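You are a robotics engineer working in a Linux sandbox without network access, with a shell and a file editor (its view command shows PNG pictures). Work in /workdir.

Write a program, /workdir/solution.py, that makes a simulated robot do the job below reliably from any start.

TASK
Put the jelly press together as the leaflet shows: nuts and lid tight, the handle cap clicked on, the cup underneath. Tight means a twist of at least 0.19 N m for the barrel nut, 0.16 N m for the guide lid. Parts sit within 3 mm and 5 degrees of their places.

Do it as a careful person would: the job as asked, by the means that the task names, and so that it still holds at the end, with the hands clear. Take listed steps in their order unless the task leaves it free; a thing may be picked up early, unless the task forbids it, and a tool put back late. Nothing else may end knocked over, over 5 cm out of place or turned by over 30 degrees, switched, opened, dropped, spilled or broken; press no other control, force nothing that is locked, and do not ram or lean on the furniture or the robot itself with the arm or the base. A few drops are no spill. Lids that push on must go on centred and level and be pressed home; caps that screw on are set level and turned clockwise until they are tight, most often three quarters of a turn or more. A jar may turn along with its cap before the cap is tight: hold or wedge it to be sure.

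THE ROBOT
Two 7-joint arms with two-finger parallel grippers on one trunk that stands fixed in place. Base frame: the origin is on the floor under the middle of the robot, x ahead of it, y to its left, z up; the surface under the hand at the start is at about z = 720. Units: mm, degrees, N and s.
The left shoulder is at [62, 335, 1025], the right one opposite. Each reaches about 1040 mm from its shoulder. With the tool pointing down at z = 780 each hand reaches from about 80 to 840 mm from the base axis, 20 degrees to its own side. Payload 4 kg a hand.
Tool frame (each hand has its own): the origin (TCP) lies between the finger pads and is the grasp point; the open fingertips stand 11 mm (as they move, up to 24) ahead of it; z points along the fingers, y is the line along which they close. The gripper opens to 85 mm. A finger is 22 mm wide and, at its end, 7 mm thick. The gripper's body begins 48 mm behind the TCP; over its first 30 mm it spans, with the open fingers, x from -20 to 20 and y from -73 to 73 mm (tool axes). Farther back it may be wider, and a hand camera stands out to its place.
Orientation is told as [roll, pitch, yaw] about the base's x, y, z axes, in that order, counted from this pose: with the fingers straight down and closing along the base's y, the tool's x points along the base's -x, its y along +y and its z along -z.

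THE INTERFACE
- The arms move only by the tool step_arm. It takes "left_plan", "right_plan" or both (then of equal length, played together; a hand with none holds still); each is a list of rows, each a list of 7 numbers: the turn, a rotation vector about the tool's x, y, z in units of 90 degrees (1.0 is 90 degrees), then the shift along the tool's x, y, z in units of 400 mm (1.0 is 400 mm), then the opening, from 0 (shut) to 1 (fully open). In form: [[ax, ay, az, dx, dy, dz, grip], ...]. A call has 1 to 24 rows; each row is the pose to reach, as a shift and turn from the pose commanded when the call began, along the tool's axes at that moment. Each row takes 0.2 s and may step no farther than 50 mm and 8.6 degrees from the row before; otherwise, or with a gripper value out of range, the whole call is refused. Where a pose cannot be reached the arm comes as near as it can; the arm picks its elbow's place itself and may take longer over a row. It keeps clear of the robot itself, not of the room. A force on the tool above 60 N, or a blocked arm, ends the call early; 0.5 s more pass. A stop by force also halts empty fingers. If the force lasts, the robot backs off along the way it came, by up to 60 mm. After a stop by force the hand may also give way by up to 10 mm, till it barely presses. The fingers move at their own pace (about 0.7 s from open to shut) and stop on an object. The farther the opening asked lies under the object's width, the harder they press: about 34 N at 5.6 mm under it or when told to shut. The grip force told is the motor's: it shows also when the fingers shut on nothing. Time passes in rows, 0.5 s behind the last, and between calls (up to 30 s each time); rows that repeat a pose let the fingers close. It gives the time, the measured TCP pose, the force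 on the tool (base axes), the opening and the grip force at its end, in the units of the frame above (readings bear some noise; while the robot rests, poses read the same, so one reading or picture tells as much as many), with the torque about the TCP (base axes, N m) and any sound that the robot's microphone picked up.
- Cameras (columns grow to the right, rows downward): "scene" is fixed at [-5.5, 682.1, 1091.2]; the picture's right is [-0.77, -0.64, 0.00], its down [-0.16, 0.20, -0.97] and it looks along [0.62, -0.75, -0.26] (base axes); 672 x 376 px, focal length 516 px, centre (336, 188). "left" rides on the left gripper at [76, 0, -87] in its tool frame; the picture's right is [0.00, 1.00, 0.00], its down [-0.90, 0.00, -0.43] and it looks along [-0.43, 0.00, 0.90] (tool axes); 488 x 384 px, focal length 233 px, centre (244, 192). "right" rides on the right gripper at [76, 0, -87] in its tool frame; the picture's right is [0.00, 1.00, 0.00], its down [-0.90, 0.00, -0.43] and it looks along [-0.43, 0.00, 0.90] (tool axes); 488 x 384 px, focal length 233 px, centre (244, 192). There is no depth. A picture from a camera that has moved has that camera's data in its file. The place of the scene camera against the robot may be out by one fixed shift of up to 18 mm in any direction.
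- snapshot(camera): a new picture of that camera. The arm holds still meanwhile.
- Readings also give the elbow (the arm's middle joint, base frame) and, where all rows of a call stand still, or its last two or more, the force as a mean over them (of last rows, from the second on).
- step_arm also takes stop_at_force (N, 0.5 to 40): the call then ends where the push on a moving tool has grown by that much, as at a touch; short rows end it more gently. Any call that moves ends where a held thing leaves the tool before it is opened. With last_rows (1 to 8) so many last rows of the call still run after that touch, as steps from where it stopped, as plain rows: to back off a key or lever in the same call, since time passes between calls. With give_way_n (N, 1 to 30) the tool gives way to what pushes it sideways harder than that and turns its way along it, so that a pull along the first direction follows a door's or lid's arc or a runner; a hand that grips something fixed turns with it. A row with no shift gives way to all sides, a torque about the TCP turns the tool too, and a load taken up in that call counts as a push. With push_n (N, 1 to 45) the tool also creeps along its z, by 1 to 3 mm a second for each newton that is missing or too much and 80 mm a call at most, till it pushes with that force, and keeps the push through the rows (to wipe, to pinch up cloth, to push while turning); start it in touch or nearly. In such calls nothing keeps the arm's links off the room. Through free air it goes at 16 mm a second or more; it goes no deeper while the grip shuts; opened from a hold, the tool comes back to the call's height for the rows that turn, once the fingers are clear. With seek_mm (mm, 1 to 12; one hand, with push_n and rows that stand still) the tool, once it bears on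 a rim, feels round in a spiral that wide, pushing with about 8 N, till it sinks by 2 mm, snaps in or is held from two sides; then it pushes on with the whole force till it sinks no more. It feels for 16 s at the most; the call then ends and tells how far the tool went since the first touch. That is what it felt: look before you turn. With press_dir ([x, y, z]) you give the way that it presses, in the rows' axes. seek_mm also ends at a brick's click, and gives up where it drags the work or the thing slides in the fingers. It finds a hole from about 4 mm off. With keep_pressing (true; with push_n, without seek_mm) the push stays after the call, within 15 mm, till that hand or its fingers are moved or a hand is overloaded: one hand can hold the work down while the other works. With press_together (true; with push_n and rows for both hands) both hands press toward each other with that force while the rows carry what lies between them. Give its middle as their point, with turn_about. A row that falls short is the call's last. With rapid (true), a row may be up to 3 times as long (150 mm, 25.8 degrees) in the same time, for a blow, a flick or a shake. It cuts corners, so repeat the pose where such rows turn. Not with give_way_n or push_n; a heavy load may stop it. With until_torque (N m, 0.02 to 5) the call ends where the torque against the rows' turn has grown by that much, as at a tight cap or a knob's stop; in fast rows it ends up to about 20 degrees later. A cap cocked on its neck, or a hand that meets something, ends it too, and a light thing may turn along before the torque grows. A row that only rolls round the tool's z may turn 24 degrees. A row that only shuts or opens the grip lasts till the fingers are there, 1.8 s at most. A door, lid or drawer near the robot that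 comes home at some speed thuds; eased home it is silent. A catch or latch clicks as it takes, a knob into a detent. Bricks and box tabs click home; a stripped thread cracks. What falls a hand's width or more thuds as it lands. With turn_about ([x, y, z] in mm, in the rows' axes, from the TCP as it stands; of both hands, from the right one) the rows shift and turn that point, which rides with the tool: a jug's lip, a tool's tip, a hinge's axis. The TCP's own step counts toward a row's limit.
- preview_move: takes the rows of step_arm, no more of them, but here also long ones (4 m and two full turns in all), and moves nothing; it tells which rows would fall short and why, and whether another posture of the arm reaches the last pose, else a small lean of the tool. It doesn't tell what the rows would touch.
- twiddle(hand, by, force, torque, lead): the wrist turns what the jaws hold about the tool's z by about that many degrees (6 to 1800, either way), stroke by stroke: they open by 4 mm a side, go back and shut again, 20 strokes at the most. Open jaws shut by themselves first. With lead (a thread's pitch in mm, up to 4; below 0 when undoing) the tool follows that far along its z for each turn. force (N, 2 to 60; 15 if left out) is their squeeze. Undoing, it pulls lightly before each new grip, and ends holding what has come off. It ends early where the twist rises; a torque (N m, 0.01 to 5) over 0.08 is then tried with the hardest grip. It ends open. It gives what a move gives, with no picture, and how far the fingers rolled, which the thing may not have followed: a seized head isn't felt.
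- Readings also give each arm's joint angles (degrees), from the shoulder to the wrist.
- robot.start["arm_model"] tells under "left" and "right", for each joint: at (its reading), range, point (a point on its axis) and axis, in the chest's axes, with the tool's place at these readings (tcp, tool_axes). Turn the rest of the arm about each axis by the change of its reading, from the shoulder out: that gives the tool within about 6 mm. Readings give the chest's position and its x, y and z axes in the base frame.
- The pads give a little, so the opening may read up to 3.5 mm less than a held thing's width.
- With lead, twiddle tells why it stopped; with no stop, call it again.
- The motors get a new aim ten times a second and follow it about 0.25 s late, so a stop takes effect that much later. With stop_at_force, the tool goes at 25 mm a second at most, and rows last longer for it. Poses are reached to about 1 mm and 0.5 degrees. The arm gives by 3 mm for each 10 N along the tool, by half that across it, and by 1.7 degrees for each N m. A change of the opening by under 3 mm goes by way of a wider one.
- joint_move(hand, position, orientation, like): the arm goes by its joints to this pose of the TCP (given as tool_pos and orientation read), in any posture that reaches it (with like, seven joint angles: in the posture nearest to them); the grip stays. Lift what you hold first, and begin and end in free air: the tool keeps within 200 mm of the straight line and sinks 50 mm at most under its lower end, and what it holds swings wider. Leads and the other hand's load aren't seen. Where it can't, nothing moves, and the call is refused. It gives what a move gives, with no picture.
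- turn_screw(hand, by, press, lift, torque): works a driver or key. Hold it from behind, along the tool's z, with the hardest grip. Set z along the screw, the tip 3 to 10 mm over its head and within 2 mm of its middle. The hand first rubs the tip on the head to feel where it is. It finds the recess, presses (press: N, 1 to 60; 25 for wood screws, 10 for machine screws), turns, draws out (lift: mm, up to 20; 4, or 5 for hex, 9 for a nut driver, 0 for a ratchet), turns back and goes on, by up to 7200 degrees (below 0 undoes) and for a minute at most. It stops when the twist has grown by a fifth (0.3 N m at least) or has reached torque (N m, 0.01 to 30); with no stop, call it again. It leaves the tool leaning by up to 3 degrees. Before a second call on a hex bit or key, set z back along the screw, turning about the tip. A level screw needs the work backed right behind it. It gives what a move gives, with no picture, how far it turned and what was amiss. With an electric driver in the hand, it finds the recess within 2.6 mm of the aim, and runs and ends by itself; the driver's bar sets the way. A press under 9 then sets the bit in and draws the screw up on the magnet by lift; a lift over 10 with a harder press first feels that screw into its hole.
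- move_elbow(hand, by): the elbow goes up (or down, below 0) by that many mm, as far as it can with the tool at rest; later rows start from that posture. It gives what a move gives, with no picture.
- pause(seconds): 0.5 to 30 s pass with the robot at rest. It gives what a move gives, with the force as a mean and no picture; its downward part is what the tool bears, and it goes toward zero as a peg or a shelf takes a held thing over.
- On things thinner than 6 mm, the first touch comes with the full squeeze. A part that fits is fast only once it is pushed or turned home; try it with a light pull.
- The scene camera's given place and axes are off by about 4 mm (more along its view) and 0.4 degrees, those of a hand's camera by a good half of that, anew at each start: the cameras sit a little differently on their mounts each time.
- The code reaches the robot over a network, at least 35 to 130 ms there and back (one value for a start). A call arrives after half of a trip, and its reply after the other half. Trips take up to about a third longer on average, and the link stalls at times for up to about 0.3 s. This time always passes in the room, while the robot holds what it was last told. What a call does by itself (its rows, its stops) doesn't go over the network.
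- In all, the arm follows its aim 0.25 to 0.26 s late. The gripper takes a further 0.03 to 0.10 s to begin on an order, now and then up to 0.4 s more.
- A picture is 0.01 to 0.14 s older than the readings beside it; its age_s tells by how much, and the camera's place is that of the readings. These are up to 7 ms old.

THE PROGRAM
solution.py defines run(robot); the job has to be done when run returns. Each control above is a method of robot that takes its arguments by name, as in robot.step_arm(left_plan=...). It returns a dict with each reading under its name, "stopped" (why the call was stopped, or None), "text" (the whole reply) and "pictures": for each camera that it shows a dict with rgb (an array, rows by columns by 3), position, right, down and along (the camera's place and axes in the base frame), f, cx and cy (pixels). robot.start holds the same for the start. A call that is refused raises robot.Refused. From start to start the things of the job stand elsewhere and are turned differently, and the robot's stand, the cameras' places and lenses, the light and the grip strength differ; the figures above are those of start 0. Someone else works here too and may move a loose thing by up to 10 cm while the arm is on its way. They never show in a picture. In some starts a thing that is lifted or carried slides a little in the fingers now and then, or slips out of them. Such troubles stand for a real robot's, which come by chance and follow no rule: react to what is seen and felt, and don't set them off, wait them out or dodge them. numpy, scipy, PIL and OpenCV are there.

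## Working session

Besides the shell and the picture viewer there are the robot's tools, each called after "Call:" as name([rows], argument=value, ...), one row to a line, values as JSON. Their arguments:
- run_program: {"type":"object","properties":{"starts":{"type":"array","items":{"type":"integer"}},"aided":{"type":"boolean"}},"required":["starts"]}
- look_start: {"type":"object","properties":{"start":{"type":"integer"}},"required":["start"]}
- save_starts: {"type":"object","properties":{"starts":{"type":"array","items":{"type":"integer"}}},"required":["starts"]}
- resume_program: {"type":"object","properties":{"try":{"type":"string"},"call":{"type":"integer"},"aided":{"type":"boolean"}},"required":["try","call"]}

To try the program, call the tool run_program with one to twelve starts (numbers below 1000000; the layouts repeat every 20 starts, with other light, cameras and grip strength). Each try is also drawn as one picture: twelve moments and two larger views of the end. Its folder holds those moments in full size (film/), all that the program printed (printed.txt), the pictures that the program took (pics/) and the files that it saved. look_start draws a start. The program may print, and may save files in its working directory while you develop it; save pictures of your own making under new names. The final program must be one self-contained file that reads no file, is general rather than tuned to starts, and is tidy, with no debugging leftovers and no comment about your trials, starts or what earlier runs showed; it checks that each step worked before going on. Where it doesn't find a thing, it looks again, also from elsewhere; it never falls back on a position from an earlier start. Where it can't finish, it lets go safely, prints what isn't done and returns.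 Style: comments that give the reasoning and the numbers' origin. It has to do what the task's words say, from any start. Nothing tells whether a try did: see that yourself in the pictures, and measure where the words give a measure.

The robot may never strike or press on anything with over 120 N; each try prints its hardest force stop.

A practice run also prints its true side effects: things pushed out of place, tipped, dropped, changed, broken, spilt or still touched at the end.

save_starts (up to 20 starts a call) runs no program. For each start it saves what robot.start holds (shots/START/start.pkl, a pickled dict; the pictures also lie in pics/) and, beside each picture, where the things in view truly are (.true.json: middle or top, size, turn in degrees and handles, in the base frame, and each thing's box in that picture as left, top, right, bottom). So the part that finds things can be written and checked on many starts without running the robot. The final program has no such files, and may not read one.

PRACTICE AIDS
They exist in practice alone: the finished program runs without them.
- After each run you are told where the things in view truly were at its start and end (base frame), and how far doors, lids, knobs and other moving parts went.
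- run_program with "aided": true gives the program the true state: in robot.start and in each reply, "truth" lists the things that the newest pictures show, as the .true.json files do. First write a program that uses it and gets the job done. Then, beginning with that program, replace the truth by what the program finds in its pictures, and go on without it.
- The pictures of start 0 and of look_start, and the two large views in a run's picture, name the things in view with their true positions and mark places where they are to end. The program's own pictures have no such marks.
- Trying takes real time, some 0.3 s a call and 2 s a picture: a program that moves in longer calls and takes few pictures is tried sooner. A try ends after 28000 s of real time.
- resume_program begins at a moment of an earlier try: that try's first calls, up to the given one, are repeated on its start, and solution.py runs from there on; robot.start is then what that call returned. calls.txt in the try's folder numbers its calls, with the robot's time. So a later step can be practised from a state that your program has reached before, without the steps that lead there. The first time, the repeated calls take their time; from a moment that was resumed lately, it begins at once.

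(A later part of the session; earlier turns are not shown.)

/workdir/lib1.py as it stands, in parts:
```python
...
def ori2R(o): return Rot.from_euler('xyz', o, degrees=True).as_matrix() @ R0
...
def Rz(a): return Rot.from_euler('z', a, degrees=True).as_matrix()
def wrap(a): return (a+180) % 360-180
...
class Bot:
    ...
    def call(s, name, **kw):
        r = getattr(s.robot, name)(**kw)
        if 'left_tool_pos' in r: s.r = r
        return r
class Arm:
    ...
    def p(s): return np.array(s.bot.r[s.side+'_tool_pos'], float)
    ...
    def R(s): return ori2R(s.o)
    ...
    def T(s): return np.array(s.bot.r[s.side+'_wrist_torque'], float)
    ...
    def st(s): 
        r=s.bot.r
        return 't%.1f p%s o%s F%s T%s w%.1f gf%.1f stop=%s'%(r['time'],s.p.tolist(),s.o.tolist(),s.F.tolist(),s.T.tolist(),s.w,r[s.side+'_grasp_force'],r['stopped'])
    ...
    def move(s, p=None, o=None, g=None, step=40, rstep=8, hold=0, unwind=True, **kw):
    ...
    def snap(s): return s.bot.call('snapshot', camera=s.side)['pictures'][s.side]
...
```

```bash
cd /workdir; cat runs/006*/printed.txt | cut -c1-260
```

```text
 spin -178 t95.1 p[439.4, -47.8, 855.0] o[0.1, -0.3, -2.4] F[0.0, -0.4, 0.3] T[-0.01, -0.01, -0.03] w34.3 gf0.1 stop=None 95.6 {}
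 grip t96.1 p[439.3, -47.2, 855.0] o[0.2, -0.3, -2.4] F[1.3, 1.5, 1.4] T[0.01, -0.02, 0.0] w24.1 gf22.6 stop=None
 spin 290 t100.6 p[439.6, -47.7, 854.4] o[-0.1, -0.2, 67.3] F[-1.6, -4.1, 0.4] T[0.03, -0.01, 0.02] w24.1 gf23.2 stop=None -102.0 {}
 grip t101.6 p[440.0, -46.8, 854.4] o[-0.1, -0.2, 67.3] F[0.3, 0.8, 0.5] T[0.02, 0.0, 0.03] w34.0 gf0.1 stop=None
 spin -247 t105.4 p[440.2, -47.6, 853.9] o[0.4, -0.1, -45.2] F[-0.8, 0.2, 0.0] T[0.01, 0.02, 0.03] w34.0 gf0.1 stop=None 54.8 {}
 grip t106.4 p[440.3, -47.2, 854.1] o[-0.1, -0.3, -45.2] F[0.3, -0.2, 1.1] T[-0.01, 0.01, 0.0] w24.6 gf22.5 stop=None
 spin 290 t110.9 p[439.7, -47.2, 853.4] o[0.1, -0.3, 24.9] F[0.8, 1.9, -0.5] T[-0.07, 0.06, -0.01] w24.1 gf23.1 stop=None -141.8 {}
 grip t111.9 p[439.5, -48.2, 853.4] o[0.1, -0.3, 24.8] F[0.4, 0.2, -0.2] T[0.0, -0.02, 0.01] w34.1 gf0.1 stop=None
 spin -287 t116.3 p[440.8, -46.6, 853.6] o[0.1, 0.1, -48.2] F[0.6, -0.2, 0.0] T[-0.03, 0.04, 0.02] w34.1 gf0.0 stop=None 48.1 {}
 grip t117.3 p[440.0, -46.9, 853.4] o[0.0, 0.1, -48.3] F[-0.5, -0.5, 0.8] T[-0.01, 0.0, 0.05] w23.9 gf22.8 stop=None
 spin 290 t121.7 p[439.8, -47.2, 852.8] o[0.0, -0.3, 21.2] F[-1.9, -2.4, 1.2] T[-0.06, 0.06, 0.06] w23.9 gf22.6 stop=None -142.4 {}
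 grip t122.7 p[439.8, -46.8, 851.8] o[0.0, -0.3, 21.7] F[0.2, 0.4, -0.8] T[0.0, 0.01, 0.01] w33.8 gf0.1 stop=None
 spin -287 t127.0 p[440.3, -47.2, 853.0] o[0.3, 0.0, -51.4] F[0.4, -1.0, -0.4] T[-0.01, 0.02, 0.0] w33.8 gf0.0 stop=None 45.9 {}
 grip t128.0 p[440.1, -47.2, 852.7] o[0.3, 0.0, -51.4] F[-0.3, 0.8, 0.4] T[-0.02, 0.05, 0.02] w23.8 gf22.7 stop=None
 spin 290 t132.4 p[439.7, -47.0, 852.0] o[0.2, -0.2, 18.5] F[-1.1, -1.3, 0.6] T[0.11, 0.03, 0.02] w23.8 gf23.4 stop=None -146.0 {}
 grip t133.3 p[439.8, -46.9, 852.1] o[-0.1, 0.1, 18.6] F[0.1, 0.9, 0.3] T[-0.01, -0.01, -0.04] w34.2 gf0.0 stop=None
 spin -291 t138.0 p[440.0, -47.5, 852.3] o[0.4, 0.0, -49.9] F[0.8, 0.3, 0.5] T[-0.01, -0.03, 0.02] w34.2 gf0.1 stop=None 49.7 {}
 grip t138.9 p[440.0, -47.4, 852.5] o[0.0, -0.2, -50.0] F[0.3, 1.2, 0.2] T[0.04, -0.09, -0.07] w23.8 gf22.3 stop=None
 spin 290 t143.4 p[440.0, -46.8, 851.6] o[0.0, -0.2, 19.8] F[0.7, 1.9, 1.8] T[0.21, -0.02, 0.02] w23.8 gf23.1 stop=None -143.3 {}
 grip t144.4 p[440.1, -47.6, 850.3] o[0.0, -0.2, 19.8] F[-0.1, 0.9, -0.1] T[-0.02, 0.01, -0.01] w34.1 gf0.0 stop=None
 spin -288 t148.7 p[440.6, -47.5, 850.9] o[0.3, 0.1, -51.7] F[-0.3, 0.0, 0.2] T[-0.01, 0.02, -0.03] w34.1 gf0.0 stop=None 45.4 {}
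 grip t149.7 p[440.1, -47.6, 850.5] o[0.1, 0.1, -51.8] F[-0.7, -0.6, -0.6] T[-0.05, 0.01, -0.01] w23.9 gf23.1 stop=None
 spin 290 t154.9 p[440.4, -46.8, 850.0] o[0.2, -0.2, 18.2] F[2.1, 5.1, -0.1] T[0.16, -0.06, 0.01] w23.5 gf22.7 stop=None -143.5 {}
 grip t157.0 p[440.5, -45.6, 850.3] o[0.2, -0.2, 18.2] F[-0.1, 0.6, -0.1] T[0.0, -0.03, 0.02] w34.0 gf0.0 stop=None
 spin -289 t161.6 p[440.4, -47.9, 850.4] o[0.1, -0.2, -52.8] F[0.4, -0.4, 0.0] T[0.01, -0.02, 0.0] w34.0 gf0.1 stop=None 44.1 {}
 grip t162.8 p[440.0, -47.8, 850.3] o[0.0, -0.2, -52.9] F[0.3, -1.0, -0.1] T[-0.05, 0.04, -0.01] w24.1 gf23.0 stop=None
 spin 290 t164.3 p[439.1, -48.0, 850.1] o[-0.1, 0.1, -109.4] F[-0.3, 0.6, 1.4] T[-0.08, 0.0, -0.07] w24.1 gf23.3 stop=stopped in row 4 (right hand): the torque grew by the amount asked; the commanded pose is no 13.1 {}
t165.9 p[439.2, -48.0, 850.1] o[-0.2, 0.1, -109.0] F[-0.2, -0.7, -0.2] T[0.05, -0.07, -0.03] w24.1 gf22.8 stop=None {}
time: 165.9
left_tool_pos: [301.1, 451.3, 1099.5]
left_orientation: [0.2, -0.4, -90.1]
left_wrist_force: [0.3, -0.6, -0.2]
left_mean force: [-0.04, 0.03, 0.2]
left_wrist_torque: [0.01, 0.0, 0.0]
left_gripper_width: 85.2
left_grasp_force: 0.0
left_joint angles: [-31.5, -5.8, -3.5, 102.0, -0.8, 83.7, -61.9]
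left_elbow: [20.0, 312.6, 1441.0]
right_tool_pos: [439.2, -48.0, 850.1]
right_orientation: [-0.2, 0.1, -109.0]
right_wrist_force: [-0.2, -0.7, -0.2]
right_mean force: [0.29, 0.12, 0.2]
right_wrist_torque: [0.05, -0.07, -0.03]
right_gripper_width: 24.1
right_grasp_force: 22.8
right_joint angles: [16.5, 39.1, -31.3, 96.6, 24.5, 51.3, 13.3]
right_elbow: [315.8, -263.5, 1351.5]
chest position: [0.3, 0.1, 1024.8]
chest axes: [[1.0, 0.0, 0.0], [0.0, 1.0, 0.0], [0.0, 0.0, 1.0]]
 spin 4 t166.9 p[439.1, -48.0, 850.1] o[-0.2, 0.2, -113.0] F[0.0, -1.1, 0.9] T[0.01, -0.03, 0.04] w24.1 gf23.1 stop=None 10.1 {}
 spin 4 t167.9 p[439.0, -48.0, 850.1] o[-0.2, 0.2, -116.8] F[-1.5, 0.2, -0.3] T[-0.1, -0.07, 0.12] w24.1 gf22.4 stop=None 7.0 {}
 spin 4 t168.8 p[439.0, -48.0, 850.1] o[-0.2, 0.2, -120.9] F[0.0, -0.3, 0.8] T[-0.08, -0.07, 0.15] w23.8 gf22.4 stop=None 3.8 {}
 spin 4 t169.8 p[438.9, -47.9, 850.1] o[-0.2, 0.2, -124.6] F[0.1, -0.5, 0.1] T[0.12, 0.15, 0.06] w23.8 gf23.1 stop=None 0.7 {}
 spin 4 t170.8 p[438.9, -47.9, 850.1] o[-0.3, 0.2, -128.5] F[-2.3, -0.3, 0.5] T[-0.01, -0.02, 0.21] w23.8 gf22.8 stop=None -2.4 {}
 spin 4 t171.8 p[438.8, -48.0, 850.1] o[-0.4, 0.2, -132.3] F[-3.3, 0.8, 0.4] T[0.1, 0.0, 0.21] w23.8 gf23.0 stop=None -5.3 {}
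```

```bash
cd /workdir; tail -2 runs/006_start4/calls.txt; head -1 runs/006_start4/calls.txt; cat > exp6.py <<'EOF'
def extra(r):
    keys=[k for k in r if not k.startswith(('left_','right_','chest','stopped')) and k not in('text','pictures','time') and 'joints allow' not in k]
    return {k:r[k] for k in keys}
def say(A,tag): print(tag,A.st()[:170],extra(A.bot.r))
def spin(A, deg, g, dz=0, step=24, hold=0, **kw):
    n=max(1,math.ceil(abs(deg)/step))
    rows=[[0,0,deg*(i+1)/n/90,0,0,dz*(i+1)/n/400,g] for i in range(n)]
    rows+=[rows[-1]]*hold
    r=A.bot.call('step_arm',**{A.side+'_plan':rows},**kw); A.g=g
    say(A,' spin %d'%deg); return r
def grip(A,g):
    r=A.bot.call('step_arm',**{A.side+'_plan':[[0,0,0,0,0,0,g]]}); A.g=g; say(A,' grip')
def down(A, dz, **kw):
    r=A.move(A.p-[0,0,dz], unwind=False, **kw); say(A,' down'); return r
def settle(A,p,o):
    for k in range(4):
        e=p-A.p
        if np.linalg.norm(e[:2])<.45 and abs(wrap(o-A.o)).max()<.35: break
        A.move(A.p+.5*e, A.o+.6*wrap(o-A.o), unwind=False)
def pick(A,xy,z,w,yaw,zc):
    o=np.array([0,0,yaw*1.])
    A.move([*A.p[:2],max(zc,A.p[2])],unwind=False)
    A.move([*xy,zc],o,g=w/85)
    A.move([*xy,720+z],o,step=30); settle(A,np.array([*xy,720+z]),o)
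    off=A.p-[*xy,720]; off=A.R.T@off; off[1]=0
    grip(A,0); A.move([*xy,zc],o,step=35); A.snap()
    return off
H=np.array([439.6,17.7])
def over(A,z,off,yaw):
    o=np.array([0,0,yaw*1.]); t=np.array([*H,720+z])+ori2R(o)@off
    A.move([*t[:2],A.p[2]],o); A.move(t,o,step=20); settle(A,t,o); say(A,'over %s'%t); A.snap()
def run(robot):
    B = Bot(robot); L = Arm(B, 'left'); A = Arm(B, 'right'); A.g=0
    r=B.call('pause',seconds=.5); say(A,'pause')
    r=B.call('twiddle',hand='right',by=60,lead=1,torque=0.3); say(A,'twiddle'); A.g=A.w/85
    off=pick(A,(277.55,201.45),70,65,-90,930)
    over(A,136,off,-90); down(A,46,step=5,stop_at_force=6); grip(A,.7); 
    off=pick(A,(448,-110.67),100,40,-90,990)
    over(A,148,off,-90); down(A,76,step=5,stop_at_force=6); grip(A,.5)
    A.move(A.p+[0,0,90],g=1); A.snap()
    off=pick(A,(578.42,-114.46),50,45,-90,990)
    over(A,215,off,-90); down(A,105,step=5,stop_at_force=6); A.snap()
    for k in range(6):
        r=spin(A,200,0,dz=200/360*2,until_torque=0.08)
        if r['stopped']: break
        grip(A,.4); spin(A,-200,.4); grip(A,0)
    for k in range(8):
        spin(A,4,0,step=2)
        if abs(A.T[2])>.2: break
    r=B.call('twiddle',hand='right',by=60,lead=2,torque=0.25); say(A,'twiddle'); A.g=A.w/85
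    A.move(A.p+[0,0,90]); A.move(g=1); A.snap()
EOF
cat lib1.py exp6.py > solution.py
```

```text
92 171.8 s step_arm
93 171.9 s snapshot
1 4.6 s step_arm
```

Call:
resume_program(try="006_start4", call=93)

```text
start 4: the program ran to its end; ended at 297 s after 83 calls; force stops 0; side effects: none; picture: runs/007_start4/film.png
truly, at the start (base frame, mm): press stand middle [450.0, 18.0, 779.0], turned -90.0 degrees; catch cup middle [282.0, -120.0, 741.0], turned 91.0 degrees; press barrel middle [489.0, 183.0, 750.0], turned 177.0 degrees; pierced basket middle [278.0, 202.0, 753.0], turned 161.0 degrees; plunger middle [449.0, -110.0, 784.0], turned -29.0 degrees; handle bar middle [289.0, 99.0, 727.0], turned -53.0 degrees; barrel nut middle [257.0, 14.0, 728.0], turned 165.0 degrees; barrel nut middle [302.0, 18.0, 728.0], turned -75.0 degrees; guide lid middle [579.0, -114.0, 736.0], turned 0.0 degrees; handle cap middle [205.0, 31.0, 728.0], turned 53.0 degrees; address label middle [568.0, 326.0, 795.0], turned -90.0 degrees; red tape gun middle [372.0, 323.0, 749.0], turned 2.0 degrees; label feeder middle [601.0, 326.0, 757.0], turned -90.0 degrees; leaflet middle [733.0, 27.0, 853.0], turned -89.0 degrees
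truly, at the end (base frame, mm): press stand middle [450.0, 18.0, 779.0], turned -90.0 degrees; catch cup middle [282.0, -120.0, 741.0], turned 91.0 degrees; press barrel middle [439.0, 18.0, 822.0], turned 90.0 degrees; pierced basket middle [440.0, 18.0, 828.0], turned 164.0 degrees; plunger middle [440.0, 18.0, 862.0], turned -29.0 degrees; handle bar middle [289.0, 99.0, 727.0], turned -53.0 degrees; barrel nut middle [257.0, 14.0, 728.0], turned 165.0 degrees; barrel nut middle [439.0, -47.0, 830.0], turned -101.0 degrees; guide lid middle [439.0, 18.0, 858.0], turned 7.0 degrees; handle cap middle [205.0, 31.0, 728.0], turned 53.0 degrees; leaflet middle [733.0, 27.0, 853.0], turned -89.0 degrees; brown carton back bottom flap middle [272.0, 526.0, 731.0], turned to 0.0 degrees (shut 90.0, open 0.0); brown carton right bottom flap middle [276.0, 496.0, 724.0], turned to -0.0 degrees (shut 90.0, open 0.0); address label middle [568.0, 326.0, 795.0], turned -90.0 degrees; red tape gun middle [372.0, 323.0, 749.0], turned 2.0 degrees; brown carton back wall middle [397.0, 526.0, 731.0], turned to 178.0 degrees (shut 90.0, open 0.0)
truly, parts that move: brown carton back bottom flap turns from 90 (shut) to 0 (open) degrees: 0 at the start, 0 to 0 on the way, 0 at the end; brown carton right bottom flap turns from 90 (shut) to 0 (open) degrees: -0 at the start, -0 to -0 on the way, -0 at the end; brown carton back wall turns from 90 (shut) to 0 (open) degrees: 178 at the start, 178 to 178 on the way, 178 at the end; brown carton right wall turns from 90 (shut) to 0 (open) degrees: 2 at the start, 2 to 2 on the way, 2 at the end
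o[0.4, -0.4, -89.9] F[0.0, -0.1, -0.2] T[0.01, 0.02, 0.02] w34.1 gf0.1 stop=None {}
 grip t258.9 p[439.4, 18.0, 897.7] o[0.4, -0.3, -89.7] F[-1.4, -0.3, 0.7] T[0.01, 0.03, 0.0] w22.2 gf22.5 stop=None {}
 spin 200 t261.9 p[439.5, 18.5, 896.0] o[-0.3, 0.0, 70.2] F[-1.3, -0.3, 0.1] T[0.05, 0.12, -0.01] w21.4 gf23.0 stop=None {}
 grip t262.9 p[440.5, 18.1, 896.1] o[-0.2, 0.0, 70.2] F[-0.5, -0.2, 0.2] T[0.03, -0.02, -0.03] w33.9 gf0.1 stop=None {}
 spin -200 t266.1 p[440.0, 17.8, 896.6] o[0.4, 0.0, -89.6] F[-0.1, -0.1, 0.2] T[0.0, -0.02, -0.01] w33.6 gf0.0 stop=None {}
 grip t267.3 p[439.4, 18.0, 896.5] o[0.3, 0.0, -89.7] F[-2.5, -0.6, 0.5] T[0.03, 0.06, -0.01] w21.6 gf22.6 stop=None {}
 spin 200 t270.3 p[439.4, 18.6, 895.0] o[-0.1, 0.0, 70.0] F[0.5, 1.6, 0.0] T[0.11, 0.04, -0.02] w21.6 gf23.1 stop=None {}
 grip t271.2 p[439.4, 17.1, 895.7] o[-0.1, 0.0, 70.0] F[-0.1, -0.2, 0.2] T[-0.02, -0.02, 0.02] w34.9 gf0.1 stop=None {}
 spin -200 t274.4 p[439.5, 17.5, 895.2] o[0.5, -0.1, -89.8] F[0.2, 0.6, -1.2] T[0.03, -0.01, -0.01] w34.9 gf0.1 stop=None {}
 grip t275.8 p[439.2, 17.7, 895.3] o[0.5, -0.1, -89.8] F[0.0, 0.3, 0.6] T[0.04, -0.02, -0.01] w22.1 gf22.6 stop=None {}
 spin 200 t277.9 p[439.2, 18.4, 894.0] o[-0.2, -0.3, 164.7] F[-0.1, -0.5, 0.5] T[-0.1, 0.01, -0.14] w21.4 gf22.3 stop=stopped in row 6 (right hand): the torque grew by the amount a {}
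 spin 4 t278.9 p[439.3, 18.4, 894.0] o[-0.2, -0.3, 161.3] F[0.2, -0.6, -0.2] T[0.0, 0.0, 0.17] w21.4 gf22.6 stop=None {}
 spin 4 t279.9 p[439.5, 18.3, 893.9] o[-0.2, -0.3, 157.1] F[-0.1, -0.7, 1.9] T[-0.02, 0.06, 0.17] w21.4 gf22.8 stop=None {}
 spin 4 t280.8 p[439.5, 18.3, 893.8] o[-0.2, -0.3, 153.1] F[-0.2, -0.7, 0.8] T[-0.01, -0.02, 0.18] w22.3 gf23.2 stop=None {}
 spin 4 t281.8 p[439.4, 18.4, 893.8] o[-0.2, -0.3, 149.2] F[0.8, 0.1, 1.1] T[0.01, -0.01, 0.13] w22.3 gf22.7 stop=None {}
 spin 4 t282.8 p[439.4, 18.4, 893.8] o[-0.2, -0.3, 144.9] F[0.8, 0.6, 0.3] T[-0.02, 0.03, 0.1] w22.3 gf22.5 stop=None {}
 spin 4 t283.8 p[439.6, 18.3, 893.9] o[-0.3, -0.4, 141.0] F[0.1, -0.5, 0.3] T[-0.01, -0.02, 0.08] w21.5 gf22.8 stop=None {}
 spin 4 t284.8 p[439.2, 18.5, 893.8] o[-0.5, -0.3, 137.2] F[2.1, 2.3, -0.9] T[0.03, -0.01, 0.14] w21.3 gf22.3 stop=None {}
 spin 4 t285.8 p[439.2, 18.6, 893.9] o[-0.3, -0.8, 133.1] F[0.9, 2.9, 0.4] T[0.05, -0.06, 0.23] w21.7 gf22.7 stop=None {}
twiddle t293.9 p[439.7, 18.2, 894.0] o[0.1, -0.4, 73.6] F[-0.3, -0.6, 0.2] T[-0.01, 0.01, 0.0] w33.0 gf0.1 stop=None {'fingers rolled': 60.0, 'strokes': 1}
```

```bash
cd /workdir; cat runs/007*/printed.txt | cut -c1-300 | head -30
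```

```text
pause t172.9 p[439.0, -48.0, 849.9] o[-0.4, 0.2, -132.6] F[-3.1, 1.2, 0.4] T[0.13, 0.0, 0.02] w23.4 gf23.1 stop=None {}
twiddle t184.2 p[439.0, -47.8, 849.9] o[-0.3, -0.1, -135.9] F[-0.2, 0.1, -0.8] T[-0.02, 0.02, -0.03] w35.8 gf0.1 stop=the twist at the wrist rose to the torque asked for {'fingers rolled': 1.0, 'strokes': 2}
 grip t194.1 p[277.5, 201.1, 790.6] o[-0.1, -0.1, -89.9] F[-0.1, -0.3, -0.4] T[-0.02, 0.03, -0.02] w42.6 gf22.3 stop=None {}
over [439.6         17.24991342 926.79997806] t201.4 p[439.3, 17.2, 926.8] o[0.2, 0.4, -89.8] F[-1.3, -0.2, -1.9] T[0.01, 0.03, 0.0] w42.6 gf22.7 stop=None {}
 down t204.2 p[438.7, 17.0, 880.3] o[0.1, -0.1, -89.8] F[0.2, 0.6, -1.7] T[0.02, 0.01, 0.01] w42.6 gf22.6 stop=None {}
 grip t205.2 p[438.3, 16.5, 880.3] o[0.1, -0.1, -89.8] F[0.1, 0.6, 1.0] T[-0.01, -0.02, 0.03] w59.4 gf0.0 stop=None {}
 grip t214.0 p[448.3, -110.8, 819.7] o[0.1, -0.3, -90.0] F[-0.6, -0.6, -0.4] T[0.01, 0.01, -0.01] w10.0 gf23.1 stop=None {}
over [439.6         16.94797756 967.69692815] t219.0 p[439.8, 17.0, 968.4] o[-0.1, 0.1, -90.0] F[0.3, 0.3, -0.5] T[0.02, 0.01, 0.02] w10.0 gf23.5 stop=None {}
 down t223.1 p[440.0, 18.3, 897.9] o[-0.1, 0.0, -90.0] F[-0.4, 0.2, 0.8] T[0.01, -0.02, -0.01] w10.0 gf22.7 stop=stopped in row 16 (right hand): the force on the tool changed b {}
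 grip t224.3 p[439.9, 18.3, 897.9] o[-0.1, 0.0, -90.0] F[0.3, 0.1, 0.9] T[0.02, -0.02, -0.03] w43.0 gf0.1 stop=None {}
 grip t235.9 p[578.4, -113.9, 770.5] o[0.2, -0.2, -90.1] F[-0.7, 0.3, -0.3] T[-0.02, -0.02, 0.03] w22.3 gf22.4 stop=None {}
over [439.6         17.68298785 985.50140766] t245.0 p[440.2, 17.4, 986.4] o[0.4, -0.1, -90.1] F[1.0, -0.1, -0.3] T[0.01, 0.01, -0.04] w22.3 gf22.6 stop=None {}
 down t249.7 p[439.1, 18.7, 898.3] o[0.3, 0.0, -89.6] F[-0.1, 3.0, 0.8] T[0.03, -0.02, -0.01] w22.3 gf22.4 stop=stopped in row 20 (right hand): the force on the tool changed by {}
 spin 200 t253.2 p[439.3, 17.8, 896.9] o[-0.2, 0.3, 70.2] F[-3.1, -0.1, -3.4] T[0.02, 0.04, 0.05] w22.3 gf22.9 stop=None {}
 grip t254.6 p[440.3, 17.9, 898.1] o[-0.3, 0.1, 70.2] F[-0.2, -0.3, 0.2] T[0.03, 0.02, 0.01] w34.1 gf0.1 stop=None {}
 spin -200 t257.8 p[440.1, 17.7, 897.4] o[0.4, -0.4, -89.9] F[0.0, -0.1, -0.2] T[0.01, 0.02, 0.02] w34.1 gf0.1 stop=None {}
 grip t258.9 p[439.4, 18.0, 897.7] o[0.4, -0.3, -89.7] F[-1.4, -0.3, 0.7] T[0.01, 0.03, 0.0] w22.2 gf22.5 stop=None {}
 spin 200 t261.9 p[439.5, 18.5, 896.0] o[-0.3, 0.0, 70.2] F[-1.3, -0.3, 0.1] T[0.05, 0.12, -0.01] w21.4 gf23.0 stop=None {}
 grip t262.9 p[440.5, 18.1, 896.1] o[-0.2, 0.0, 70.2] F[-0.5, -0.2, 0.2] T[0.03, -0.02, -0.03] w33.9 gf0.1 stop=None {}
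 spin -200 t266.1 p[440.0, 17.8, 896.6] o[0.4, 0.0, -89.6] F[-0.1, -0.1, 0.2] T[0.0, -0.02, -0.01] w33.6 gf0.0 stop=None {}
 grip t267.3 p[439.4, 18.0, 896.5] o[0.3, 0.0, -89.7] F[-2.5, -0.6, 0.5] T[0.03, 0.06, -0.01] w21.6 gf22.6 stop=None {}
 spin 200 t270.3 p[439.4, 18.6, 895.0] o[-0.1, 0.0, 70.0] F[0.5, 1.6, 0.0] T[0.11, 0.04, -0.02] w21.6 gf23.1 stop=None {}
 grip t271.2 p[439.4, 17.1, 895.7] o[-0.1, 0.0, 70.0] F[-0.1, -0.2, 0.2] T[-0.02, -0.02, 0.02] w34.9 gf0.1 stop=None {}
 spin -200 t274.4 p[439.5, 17.5, 895.2] o[0.5, -0.1, -89.8] F[0.2, 0.6, -1.2] T[0.03, -0.01, -0.01] w34.9 gf0.1 stop=None {}
 grip t275.8 p[439.2, 17.7, 895.3] o[0.5, -0.1, -89.8] F[0.0, 0.3, 0.6] T[0.04, -0.02, -0.01] w22.1 gf22.6 stop=None {}
 spin 200 t277.9 p[439.2, 18.4, 894.0] o[-0.2, -0.3, 164.7] F[-0.1, -0.5, 0.5] T[-0.1, 0.01, -0.14] w21.4 gf22.3 stop=stopped in row 6 (right hand): the torque grew by the amount a {}
 spin 4 t278.9 p[439.3, 18.4, 894.0] o[-0.2, -0.3, 161.3] F[0.2, -0.6, -0.2] T[0.0, 0.0, 0.17] w21.4 gf22.6 stop=None {}
 spin 4 t279.9 p[439.5, 18.3, 893.9] o[-0.2, -0.3, 157.1] F[-0.1, -0.7, 1.9] T[-0.02, 0.06, 0.17] w21.4 gf22.8 stop=None {}
 spin 4 t280.8 p[439.5, 18.3, 893.8] o[-0.2, -0.3, 153.1] F[-0.2, -0.7, 0.8] T[-0.01, -0.02, 0.18] w22.3 gf23.2 stop=None {}
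 spin 4 t281.8 p[439.4, 18.4, 893.8] o[-0.2, -0.3, 149.2] F[0.8, 0.1, 1.1] T[0.01, -0.01, 0.13] w22.3 gf22.7 stop=None {}
```

```bash
cd /workdir; tail -1 runs/007_start4/calls.txt; python3 - <<'EOF'
s=open('exp6.py').read()
s=s[:s.index('def run(robot)')]
open('exp_h.py','w').write(s)
EOF
cat > exp7.py <<'EOF'
def run(robot):
    B = Bot(robot); L = Arm(B, 'left'); A = Arm(B, 'right'); A.g=1
    o=np.array([0,0,-90.])
    A.move([*H,900],o,g=.85); settle(A,np.array([*H,900]),o)
    down(A,40,step=2,stop_at_force=3); A.snap()
    A.move(A.p+[0,0,1.5],unwind=False); say(A,'up')
    grip(A,0); A.snap()
    r=B.call('twiddle',hand='right',by=60,lead=3,torque=0.25); say(A,'twiddle .25')
    r=B.call('twiddle',hand='right',by=60,lead=3,torque=0.35); say(A,'twiddle .35')
    grip(A,0)
    for k in range(3):
        spin(A,30,0,step=2,until_torque=0.3)
        spin(A,-2,0)
    for t in (.5,.7,.9,1.2):
        r=B.call('twiddle',hand='right',by=60,lead=3,torque=t,force=40); say(A,'twiddle %s'%t)
    A.snap()
EOF
cat lib1.py exp_h.py exp7.py > solution.py
```

```text
176 296.6 s snapshot
```

Call:
resume_program(try="007_start4", call=176)

```text
start 4: the program ran to its end; ended at 381 s after 23 calls; force stops 0; side effects: none; picture: runs/008_start4/film.png
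truly, at the start (base frame, mm): press stand middle [450.0, 18.0, 779.0], turned -90.0 degrees; catch cup middle [282.0, -120.0, 741.0], turned 91.0 degrees; press barrel middle [489.0, 183.0, 750.0], turned 177.0 degrees; pierced basket middle [278.0, 202.0, 753.0], turned 161.0 degrees; plunger middle [449.0, -110.0, 784.0], turned -29.0 degrees; handle bar middle [289.0, 99.0, 727.0], turned -53.0 degrees; barrel nut middle [257.0, 14.0, 728.0], turned 165.0 degrees; barrel nut middle [302.0, 18.0, 728.0], turned -75.0 degrees; guide lid middle [579.0, -114.0, 736.0], turned 0.0 degrees; handle cap middle [205.0, 31.0, 728.0], turned 53.0 degrees; address label middle [568.0, 326.0, 795.0], turned -90.0 degrees; red tape gun middle [372.0, 323.0, 749.0], turned 2.0 degrees; label feeder middle [601.0, 326.0, 757.0], turned -90.0 degrees; leaflet middle [733.0, 27.0, 853.0], turned -89.0 degrees
truly, at the end (base frame, mm): press stand middle [450.0, 18.0, 779.0], turned -90.0 degrees; catch cup middle [282.0, -120.0, 741.0], turned 91.0 degrees; press barrel middle [440.0, 18.0, 822.0], turned 90.0 degrees; pierced basket middle [440.0, 18.0, 828.0], turned 164.0 degrees; plunger middle [440.0, 18.0, 862.0], turned -29.0 degrees; handle bar middle [289.0, 99.0, 727.0], turned -53.0 degrees; barrel nut middle [257.0, 14.0, 728.0], turned 165.0 degrees; barrel nut middle [439.0, -47.0, 830.0], turned -101.0 degrees; guide lid middle [440.0, 18.0, 858.0], turned 0.0 degrees; handle cap middle [205.0, 31.0, 728.0], turned 53.0 degrees; leaflet middle [733.0, 27.0, 853.0], turned -89.0 degrees; red tape gun middle [372.0, 323.0, 749.0], turned 2.0 degrees; address label middle [568.0, 326.0, 795.0], turned -90.0 degrees; label feeder middle [601.0, 326.0, 757.0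], turned -90.0 degrees; brown carton back bottom flap middle [272.0, 526.0, 731.0], turned to 0.0 degrees (shut 90.0, open 0.0); brown carton right bottom flap middle [276.0, 496.0, 724.0], turned to -0.0 degrees (shut 90.0, open 0.0)
truly, parts that move: brown carton back bottom flap turns from 90 (shut) to 0 (open) degrees: 0 at the start, 0 to 0 on the way, 0 at the end; brown carton right bottom flap turns from 90 (shut) to 0 (open) degrees: -0 at the start, -0 to -0 on the way, -0 at the end; brown carton back wall turns from 90 (shut) to 0 (open) degrees: 178 at the start, 178 to 178 on the way, 178 at the end; brown carton right wall turns from 90 (shut) to 0 (open) degrees: 2 at the start, 2 to 2 on the way, 2 at the end
op=stopped in row 12 (right hand): the force on the tool changed by as {}
up t308.4 p[438.7, 16.9, 879.8] o[0.0, 0.2, -89.9] F[0.4, 0.2, 0.0] T[-0.01, -0.05, 0.0] w72.8 gf0.0 stop=None {}
 grip t309.9 p[439.5, 16.9, 881.1] o[0.1, -0.2, -90.0] F[2.3, -1.0, 1.3] T[-0.03, -0.1, -0.01] w57.4 gf22.7 stop=None {}
twiddle .25 t321.4 p[439.3, 16.1, 881.3] o[-0.1, 0.2, -98.2] F[0.3, 0.4, 0.2] T[0.02, -0.03, 0.02] w72.1 gf0.0 stop=the twist at the wrist rose to the torque asked for {'fingers rolled': 1.0, 'strokes': 2}
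twiddle .35 t333.0 p[439.1, 15.9, 881.6] o[0.0, 0.3, -102.5] F[0.2, -0.2, 0.4] T[-0.02, 0.01, 0.02] w70.6 gf0.0 stop=the twist at the wrist rose to the torque asked for {'fingers rolled': 1.0, 'strokes': 2}
 grip t334.5 p[439.1, 15.9, 881.7] o[-0.1, 0.3, -102.5] F[-0.5, -0.2, -0.1] T[-0.04, 0.01, -0.01] w56.3 gf22.8 stop=None {}
 spin 30 t335.5 p[439.1, 16.3, 881.7] o[0.0, 0.3, -103.1] F[-0.2, 0.8, 0.2] T[0.02, 0.0, -0.13] w56.7 gf22.9 stop=stopped in row 2 (right hand): the torque grew by the amount aske {}
 spin -2 t336.3 p[439.2, 16.2, 881.7] o[0.0, 0.3, -101.6] F[-0.3, 1.0, 0.7] T[0.01, 0.02, -0.32] w56.7 gf23.2 stop=None {}
 spin 30 t337.5 p[439.1, 16.3, 881.7] o[0.0, 0.3, -103.7] F[0.3, 0.2, 0.4] T[0.01, -0.04, 0.05] w56.7 gf22.8 stop=stopped in row 3 (right hand): the torque grew by the amount aske {}
 spin -2 t338.3 p[439.2, 16.3, 881.7] o[-0.1, 0.3, -102.3] F[0.0, -0.5, 0.6] T[0.0, -0.01, -0.3] w56.7 gf23.0 stop=None {}
 spin 30 t339.4 p[439.2, 16.6, 881.7] o[0.0, 0.3, -104.1] F[1.1, 0.3, 0.2] T[-0.01, 0.03, -0.03] w56.7 gf23.1 stop=stopped in row 3 (right hand): the torque grew by the amount ask {}
 spin -2 t340.2 p[439.2, 16.5, 881.7] o[0.0, 0.3, -102.4] F[-0.1, 0.5, 0.0] T[0.02, -0.03, -0.32] w56.7 gf22.6 stop=None {}
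twiddle 0.5 t352.4 p[439.1, 17.5, 881.9] o[-0.1, 0.2, -112.2] F[-0.3, 0.0, 0.3] T[0.01, 0.01, 0.0] w71.0 gf0.1 stop=the twist at the wrist rose to the torque asked for {'fingers rolled': 1.0, 'strokes': 2}
twiddle 0.7 t365.7 p[438.6, 17.2, 882.4] o[-0.2, 0.2, -131.3] F[0.6, 0.6, 0.3] T[0.0, 0.04, 0.01] w72.4 gf0.0 stop=the twist at the wrist rose to the torque asked for {'fingers rolled': 16.0, 'strokes': 2}
twiddle 0.9 t373.3 p[438.2, 18.4, 881.9] o[-0.4, -0.1, 168.7] F[0.7, 0.4, 0.7] T[0.03, 0.0, 0.01] w71.8 gf0.1 stop=None {'fingers rolled': 60.0, 'strokes': 1}
twiddle 1.2 t380.6 p[438.9, 19.2, 881.5] o[-0.1, -0.2, 108.7] F[-0.3, -0.1, -0.1] T[-0.03, 0.0, -0.03] w71.4 gf0.1 stop=None {'fingers rolled': 60.0, 'strokes': 1}
```

```bash
cd /workdir; cat runs/008*/printed.txt | cut -c1-300 | head -30
```

```text
 down t307.5 p[438.5, 17.2, 878.6] o[0.0, 0.2, -89.9] F[0.1, -0.3, 0.5] T[0.01, 0.0, -0.04] w72.8 gf0.0 stop=stopped in row 12 (right hand): the force on the tool changed by as {}
up t308.4 p[438.7, 16.9, 879.8] o[0.0, 0.2, -89.9] F[0.4, 0.2, 0.0] T[-0.01, -0.05, 0.0] w72.8 gf0.0 stop=None {}
 grip t309.9 p[439.5, 16.9, 881.1] o[0.1, -0.2, -90.0] F[2.3, -1.0, 1.3] T[-0.03, -0.1, -0.01] w57.4 gf22.7 stop=None {}
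twiddle .25 t321.4 p[439.3, 16.1, 881.3] o[-0.1, 0.2, -98.2] F[0.3, 0.4, 0.2] T[0.02, -0.03, 0.02] w72.1 gf0.0 stop=the twist at the wrist rose to the torque asked for {'fingers rolled': 1.0, 'strokes': 2}
twiddle .35 t333.0 p[439.1, 15.9, 881.6] o[0.0, 0.3, -102.5] F[0.2, -0.2, 0.4] T[-0.02, 0.01, 0.02] w70.6 gf0.0 stop=the twist at the wrist rose to the torque asked for {'fingers rolled': 1.0, 'strokes': 2}
 grip t334.5 p[439.1, 15.9, 881.7] o[-0.1, 0.3, -102.5] F[-0.5, -0.2, -0.1] T[-0.04, 0.01, -0.01] w56.3 gf22.8 stop=None {}
 spin 30 t335.5 p[439.1, 16.3, 881.7] o[0.0, 0.3, -103.1] F[-0.2, 0.8, 0.2] T[0.02, 0.0, -0.13] w56.7 gf22.9 stop=stopped in row 2 (right hand): the torque grew by the amount aske {}
 spin -2 t336.3 p[439.2, 16.2, 881.7] o[0.0, 0.3, -101.6] F[-0.3, 1.0, 0.7] T[0.01, 0.02, -0.32] w56.7 gf23.2 stop=None {}
 spin 30 t337.5 p[439.1, 16.3, 881.7] o[0.0, 0.3, -103.7] F[0.3, 0.2, 0.4] T[0.01, -0.04, 0.05] w56.7 gf22.8 stop=stopped in row 3 (right hand): the torque grew by the amount aske {}
 spin -2 t338.3 p[439.2, 16.3, 881.7] o[-0.1, 0.3, -102.3] F[0.0, -0.5, 0.6] T[0.0, -0.01, -0.3] w56.7 gf23.0 stop=None {}
 spin 30 t339.4 p[439.2, 16.6, 881.7] o[0.0, 0.3, -104.1] F[1.1, 0.3, 0.2] T[-0.01, 0.03, -0.03] w56.7 gf23.1 stop=stopped in row 3 (right hand): the torque grew by the amount ask {}
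 spin -2 t340.2 p[439.2, 16.5, 881.7] o[0.0, 0.3, -102.4] F[-0.1, 0.5, 0.0] T[0.02, -0.03, -0.32] w56.7 gf22.6 stop=None {}
twiddle 0.5 t352.4 p[439.1, 17.5, 881.9] o[-0.1, 0.2, -112.2] F[-0.3, 0.0, 0.3] T[0.01, 0.01, 0.0] w71.0 gf0.1 stop=the twist at the wrist rose to the torque asked for {'fingers rolled': 1.0, 'strokes': 2}
twiddle 0.7 t365.7 p[438.6, 17.2, 882.4] o[-0.2, 0.2, -131.3] F[0.6, 0.6, 0.3] T[0.0, 0.04, 0.01] w72.4 gf0.0 stop=the twist at the wrist rose to the torque asked for {'fingers rolled': 16.0, 'strokes': 2}
twiddle 0.9 t373.3 p[438.2, 18.4, 881.9] o[-0.4, -0.1, 168.7] F[0.7, 0.4, 0.7] T[0.03, 0.0, 0.01] w71.8 gf0.1 stop=None {'fingers rolled': 60.0, 'strokes': 1}
twiddle 1.2 t380.6 p[438.9, 19.2, 881.5] o[-0.1, -0.2, 108.7] F[-0.3, -0.1, -0.1] T[-0.03, 0.0, -0.03] w71.4 gf0.1 stop=None {'fingers rolled': 60.0, 'strokes': 1}
```

```bash
cd /workdir
python3 - <<'EOF'
from PIL import Image
a=Image.open('shots/0/pics/000_scene.png').crop((80,0,280,170)).resize((800,680),Image.LANCZOS)
b=Image.open('shots/1/pics/000_scene.png').crop((310,0,510,170)).resize((800,680),Image.LANCZOS)
W=Image.new('RGB',(1600,680));W.paste(a,(0,0));W.paste(b,(800,0))
W=W.point(lambda v:int(255*(v/255)**.55)); W.resize((1200,510)).save('view/a.png')
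EOF
cat > exp8.py <<'EOF'
def truth(r,name):
    return [t for t in r.get('truth',[]) if t['name']==name]
def run(robot):
    B = Bot(robot); L = Arm(B, 'left'); A = Arm(B, 'right'); A.g=1
    # cap first would be out of order; bar first
    A.move([289,99,990],[0,0,127]); A.move([289,99,800],[0,0,127],g=.5)
    r=B.call('snapshot',camera='right'); print(type(r.get('truth')), str(r.get('truth'))[:300])
    T=r['truth']; T=T['things'] if isinstance(T,dict) and 'things' in T else T
    t=[t for t in T if t['name']=='handle bar'][0]; print(t)
    xy=np.array(t['centre'][:2])-.45; yaw=t['yaw']+180-.5
    off=pick(A,xy,27.5,40,yaw,800)
    A.move([*A.p[:2],990])
    over(A,209,off,-90); down(A,32,step=3,stop_at_force=4); A.snap()
    print('bar bottom',A.p[2]+off[2]-720)
    if A.p[2]+off[2]-720>186:
        r=B.call('step_arm',right_plan=[[0,0,0,0,0,0,0]]*3,push_n=8,seek_mm=3); say(A,'seek'); print(r['text'][-400:])
        print('bar bottom',A.p[2]+off[2]-720)
    grip(A,.4); A.move(A.p+[0,0,60]); A.snap()
    off=pick(A,(204.15,30.53),27.5,40,-90,990)
    over(A,209,off,-90); down(A,16,step=2,stop_at_force=4); A.snap(); print('cap bottom',A.p[2]+off[2]-720)
    for f in (8,14,20,28):
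        r=B.call('step_arm',right_plan=[[0,0,0,0,0,0,0]]*5,push_n=f); say(A,'push %d'%f); print('cap bottom',A.p[2]+off[2]-720)
    A.snap()
    A.move(A.p+[0,0,3],step=1,stop_at_force=4,unwind=False); say(A,'pull')
    grip(A,.4); A.move(A.p+[0,0,50]); A.snap()
    # cup: centre (254.43,-120.84), yaw 90.34 (handle along local -y)
    d=Rz(90.34)@[0,-1,0]; g=np.array([254.43,-120.84,0])+d*68
    o=np.array([0,-15,180.34]); R=ori2R(o)
    gp=g+[0,0,720+33]-R[:,2]*14
    A.move([*gp[:2],990],o,g=.45); A.move(gp+[0,0,50],o); A.snap(); A.move(gp,o,step=20); settle(A,gp,o); grip(A,0)
    off=A.R.T@(A.p-[254.43,-120.84,720])
    A.move(A.p+[0,0,130],unwind=False); A.snap()
    o=np.array([0,-15,0.]); R=ori2R(o)
    t=np.array([*H,732])+R@off
    A.move(t+[-75,0,130],o); A.move(t+[-75,0,2.5],o,step=30); say(A,'front'); A.snap()
    A.move(t+[4,0,2.5],o,step=5,stop_at_force=4); say(A,'in %s'%t); A.snap()
    A.move(A.p+[-.7,0,-5],o,step=2,stop_at_force=4); say(A,'down'); grip(A,.4)
    A.move(A.p-R[:,2]*70,o); A.snap()
EOF
cat lib1.py exp_h.py exp8.py > solution.py
```

```text
(no output)
```

View /workdir/view/a.png

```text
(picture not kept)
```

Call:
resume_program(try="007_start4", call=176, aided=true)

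```text
start 4: the program ran to its end; ended at 378 s after 71 calls; force stops 0; side effects: none; picture: runs/009_start4/film.png
truly, at the start (base frame, mm): press stand middle [450.0, 18.0, 779.0], turned -90.0 degrees; catch cup middle [282.0, -120.0, 741.0], turned 91.0 degrees; press barrel middle [489.0, 183.0, 750.0], turned 177.0 degrees; pierced basket middle [278.0, 202.0, 753.0], turned 161.0 degrees; plunger middle [449.0, -110.0, 784.0], turned -29.0 degrees; handle bar middle [289.0, 99.0, 727.0], turned -53.0 degrees; barrel nut middle [257.0, 14.0, 728.0], turned 165.0 degrees; barrel nut middle [302.0, 18.0, 728.0], turned -75.0 degrees; guide lid middle [579.0, -114.0, 736.0], turned 0.0 degrees; handle cap middle [205.0, 31.0, 728.0], turned 53.0 degrees; address label middle [568.0, 326.0, 795.0], turned -90.0 degrees; red tape gun middle [372.0, 323.0, 749.0], turned 2.0 degrees; label feeder middle [601.0, 326.0, 757.0], turned -90.0 degrees; leaflet middle [733.0, 27.0, 853.0], turned -89.0 degrees
truly, at the end (base frame, mm): press stand middle [450.0, 18.0, 779.0], turned -90.0 degrees; catch cup middle [414.0, 19.0, 755.0], turned -90.0 degrees; press barrel middle [439.0, 18.0, 822.0], turned 90.0 degrees; plunger middle [439.0, 18.0, 862.0], turned -28.0 degrees; handle bar middle [440.0, 17.0, 910.0], turned 90.0 degrees; barrel nut middle [257.0, 14.0, 728.0], turned 165.0 degrees; barrel nut middle [439.0, -47.0, 830.0], turned -101.0 degrees; guide lid middle [439.0, 18.0, 858.0], turned 7.0 degrees; handle cap middle [439.0, 18.0, 925.0], turned 60.0 degrees; red tape gun middle [372.0, 323.0, 749.0], turned 2.0 degrees; leaflet middle [733.0, 27.0, 853.0], turned -89.0 degrees; brown carton back bottom flap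 middle [272.0, 526.0, 731.0], turned to 0.0 degrees (shut 90.0, open 0.0); brown carton right bottom flap middle [276.0, 496.0, 724.0], turned to -0.0 degrees (shut 90.0, open 0.0); address label middle [568.0, 326.0, 795.0], turned -90.0 degrees; brown carton back wall middle [397.0, 526.0, 731.0], turned to 178.0 degrees (shut 90.0, open 0.0); brown carton right wall middle [397.0, 496.0, 724.0], turned to 2.0 degrees (shut 90.0, open 0.0)
truly, parts that move: brown carton back bottom flap turns from 90 (shut) to 0 (open) degrees: 0 at the start, 0 to 0 on the way, 0 at the end; brown carton right bottom flap turns from 90 (shut) to 0 (open) degrees: -0 at the start, -0 to -0 on the way, -0 at the end; brown carton back wall turns from 90 (shut) to 0 (open) degrees: 178 at the start, 178 to 178 on the way, 178 at the end; brown carton right wall turns from 90 (shut) to 0 (open) degrees: 2 at the start, 2 to 2 on the way, 2 at the end; brown carton front bottom flap turns from 90 (shut) to 0 (open) degrees: 0 at the start, 0 to 0 on the way, 0 at the end
: [{'name': 'press stand', 'centre': [450.0, 18.0, 779.0], 'size': [170.0, 150.0, 119.0], 'yaw': -90.0, 'tilt': 0, 'foot_top_z': [720.0, 839.0]}, {'name': 'catch cup', 'centre': [414.0, 19.0, 755.0], 'size': [57.0, 110.0, 42.0], 'yaw': -90.0, 'tilt': 0, 'foot_top_z': [734.0, 776.0]}, {'name': 'press barrel', 'centre': [439.0, 18.0, 822.0], 'size': [154.0, 49.0, 60.0], 'yaw': 90.0, 'tilt': 0, 'foot_top_z': [792.0, 852.0]}, {'name': 'plunger', 'centre': [439.0, 18.0, 862.0], 'size': [37.0, 36.0, 129.0], 'yaw': -28.0, 'tilt': 0, 'foot_top_z': [798.0, 927.0]}, {'name': 'handle bar', 'centre': [440.0, 17.0, 910.0], 'size': [90.0, 18.0, 14.0], 'yaw': 90.0, 'tilt': 2, 'foot_top_z': [902.0, 918.0]}, {'name': 'barrel nut', 'centre':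 [257.0, 14.0, 728.0], 'size': [25.0, 24.0, 16.0], 'yaw': 165.0, 'tilt': 0, 'foot_top_z': [720.0, 736.0]}, {'name': 'barrel nut', 'centre': [439.0, -47.0, 830.0], 'size': [25.0, 24.0, 16.0], 'yaw': -101.0, 'tilt': 0, 'foot_top_z': [822.0, 838.0]}, {'name': 'guide lid', 'centre': [439.0, 18.0, 858.0], 'size': [58.0, 57.0, 32.0], 'yaw': 7.0, 'tilt': 0, 'foot_top_z': [842.0, 874.0]}, {'name': 'handle cap', 'centre': [439.0, 18.0, 925.0], 'size': [20.0, 20.0, 16.0], 'yaw': 60.0, 'tilt': 0, 'foot_top_z': [917.0, 933.0]}, {'name': 'red tape gun', 'centre': [372.0, 323.0, 749.0], 'size': [307.0, 125.0, 58.0], 'yaw': 2.0, 'tilt': 0, 'foot_top_z': [720.0, 778.0], 'handles': [[279.0, 302.0, 749.0]]}, {'name': 'leaflet', 'centre': [733.0, 27.0, 853.0], 'size': [420.0, 193.0, 265.0], 'yaw': -89.0, 'tilt': 0, 'foot_top_z': [720.0, 985.0]}, {'name': 'address label', 'centre': [568.0, 326.0, 795.0], 'size': [62.0, 100.0, 0.0], 'yaw': -90.0, 'tilt': 0, 'foot_top_z': [794.0, 796.0]}, {'name': 'brown carton back bottom flap', 'centre': [272.0, 526.0, 731.0], 'handles': [[244.0, 494.0, 731.0]], 'moves': 'turns', 'axis': [0.0, -1.0, 0.0], 'pivot': [307.0, 526.0, 731.0], 'now': 0.0, 'shut_open': [90.0, 0.0]}, {'name': 'brown carton right bottom flap', 'centre': [276.0, 496.0, 724.0], 'handles': [[248.0, 518.0, 723.0]], 'moves': 'turns', 'axis': [0.0, 1.0, -0.03], 'pivot': [311.0, 496.0, 724.0], 'now': -0.0, 'shut_open': [90.0, 0.0]}, {'name': 'label feeder', 'centre': [601.0, 326.0, 757.0], 'size': [120.0, 118.0, 75.0], 'yaw': -90.0, 'tilt': 0, 'foot_top_z': [720.0, 795.0]}, {'name': 'brown carton back wall', 'centre': [397.0, 526.0, 731.0], 'moves': 'turns', 'axis': [-1.0, 0.0, 0.0], 'pivot': [397.0, 426.0, 729.0], 'now': 178.0, 'shut_open': [90.0, 0.0]}]}
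```

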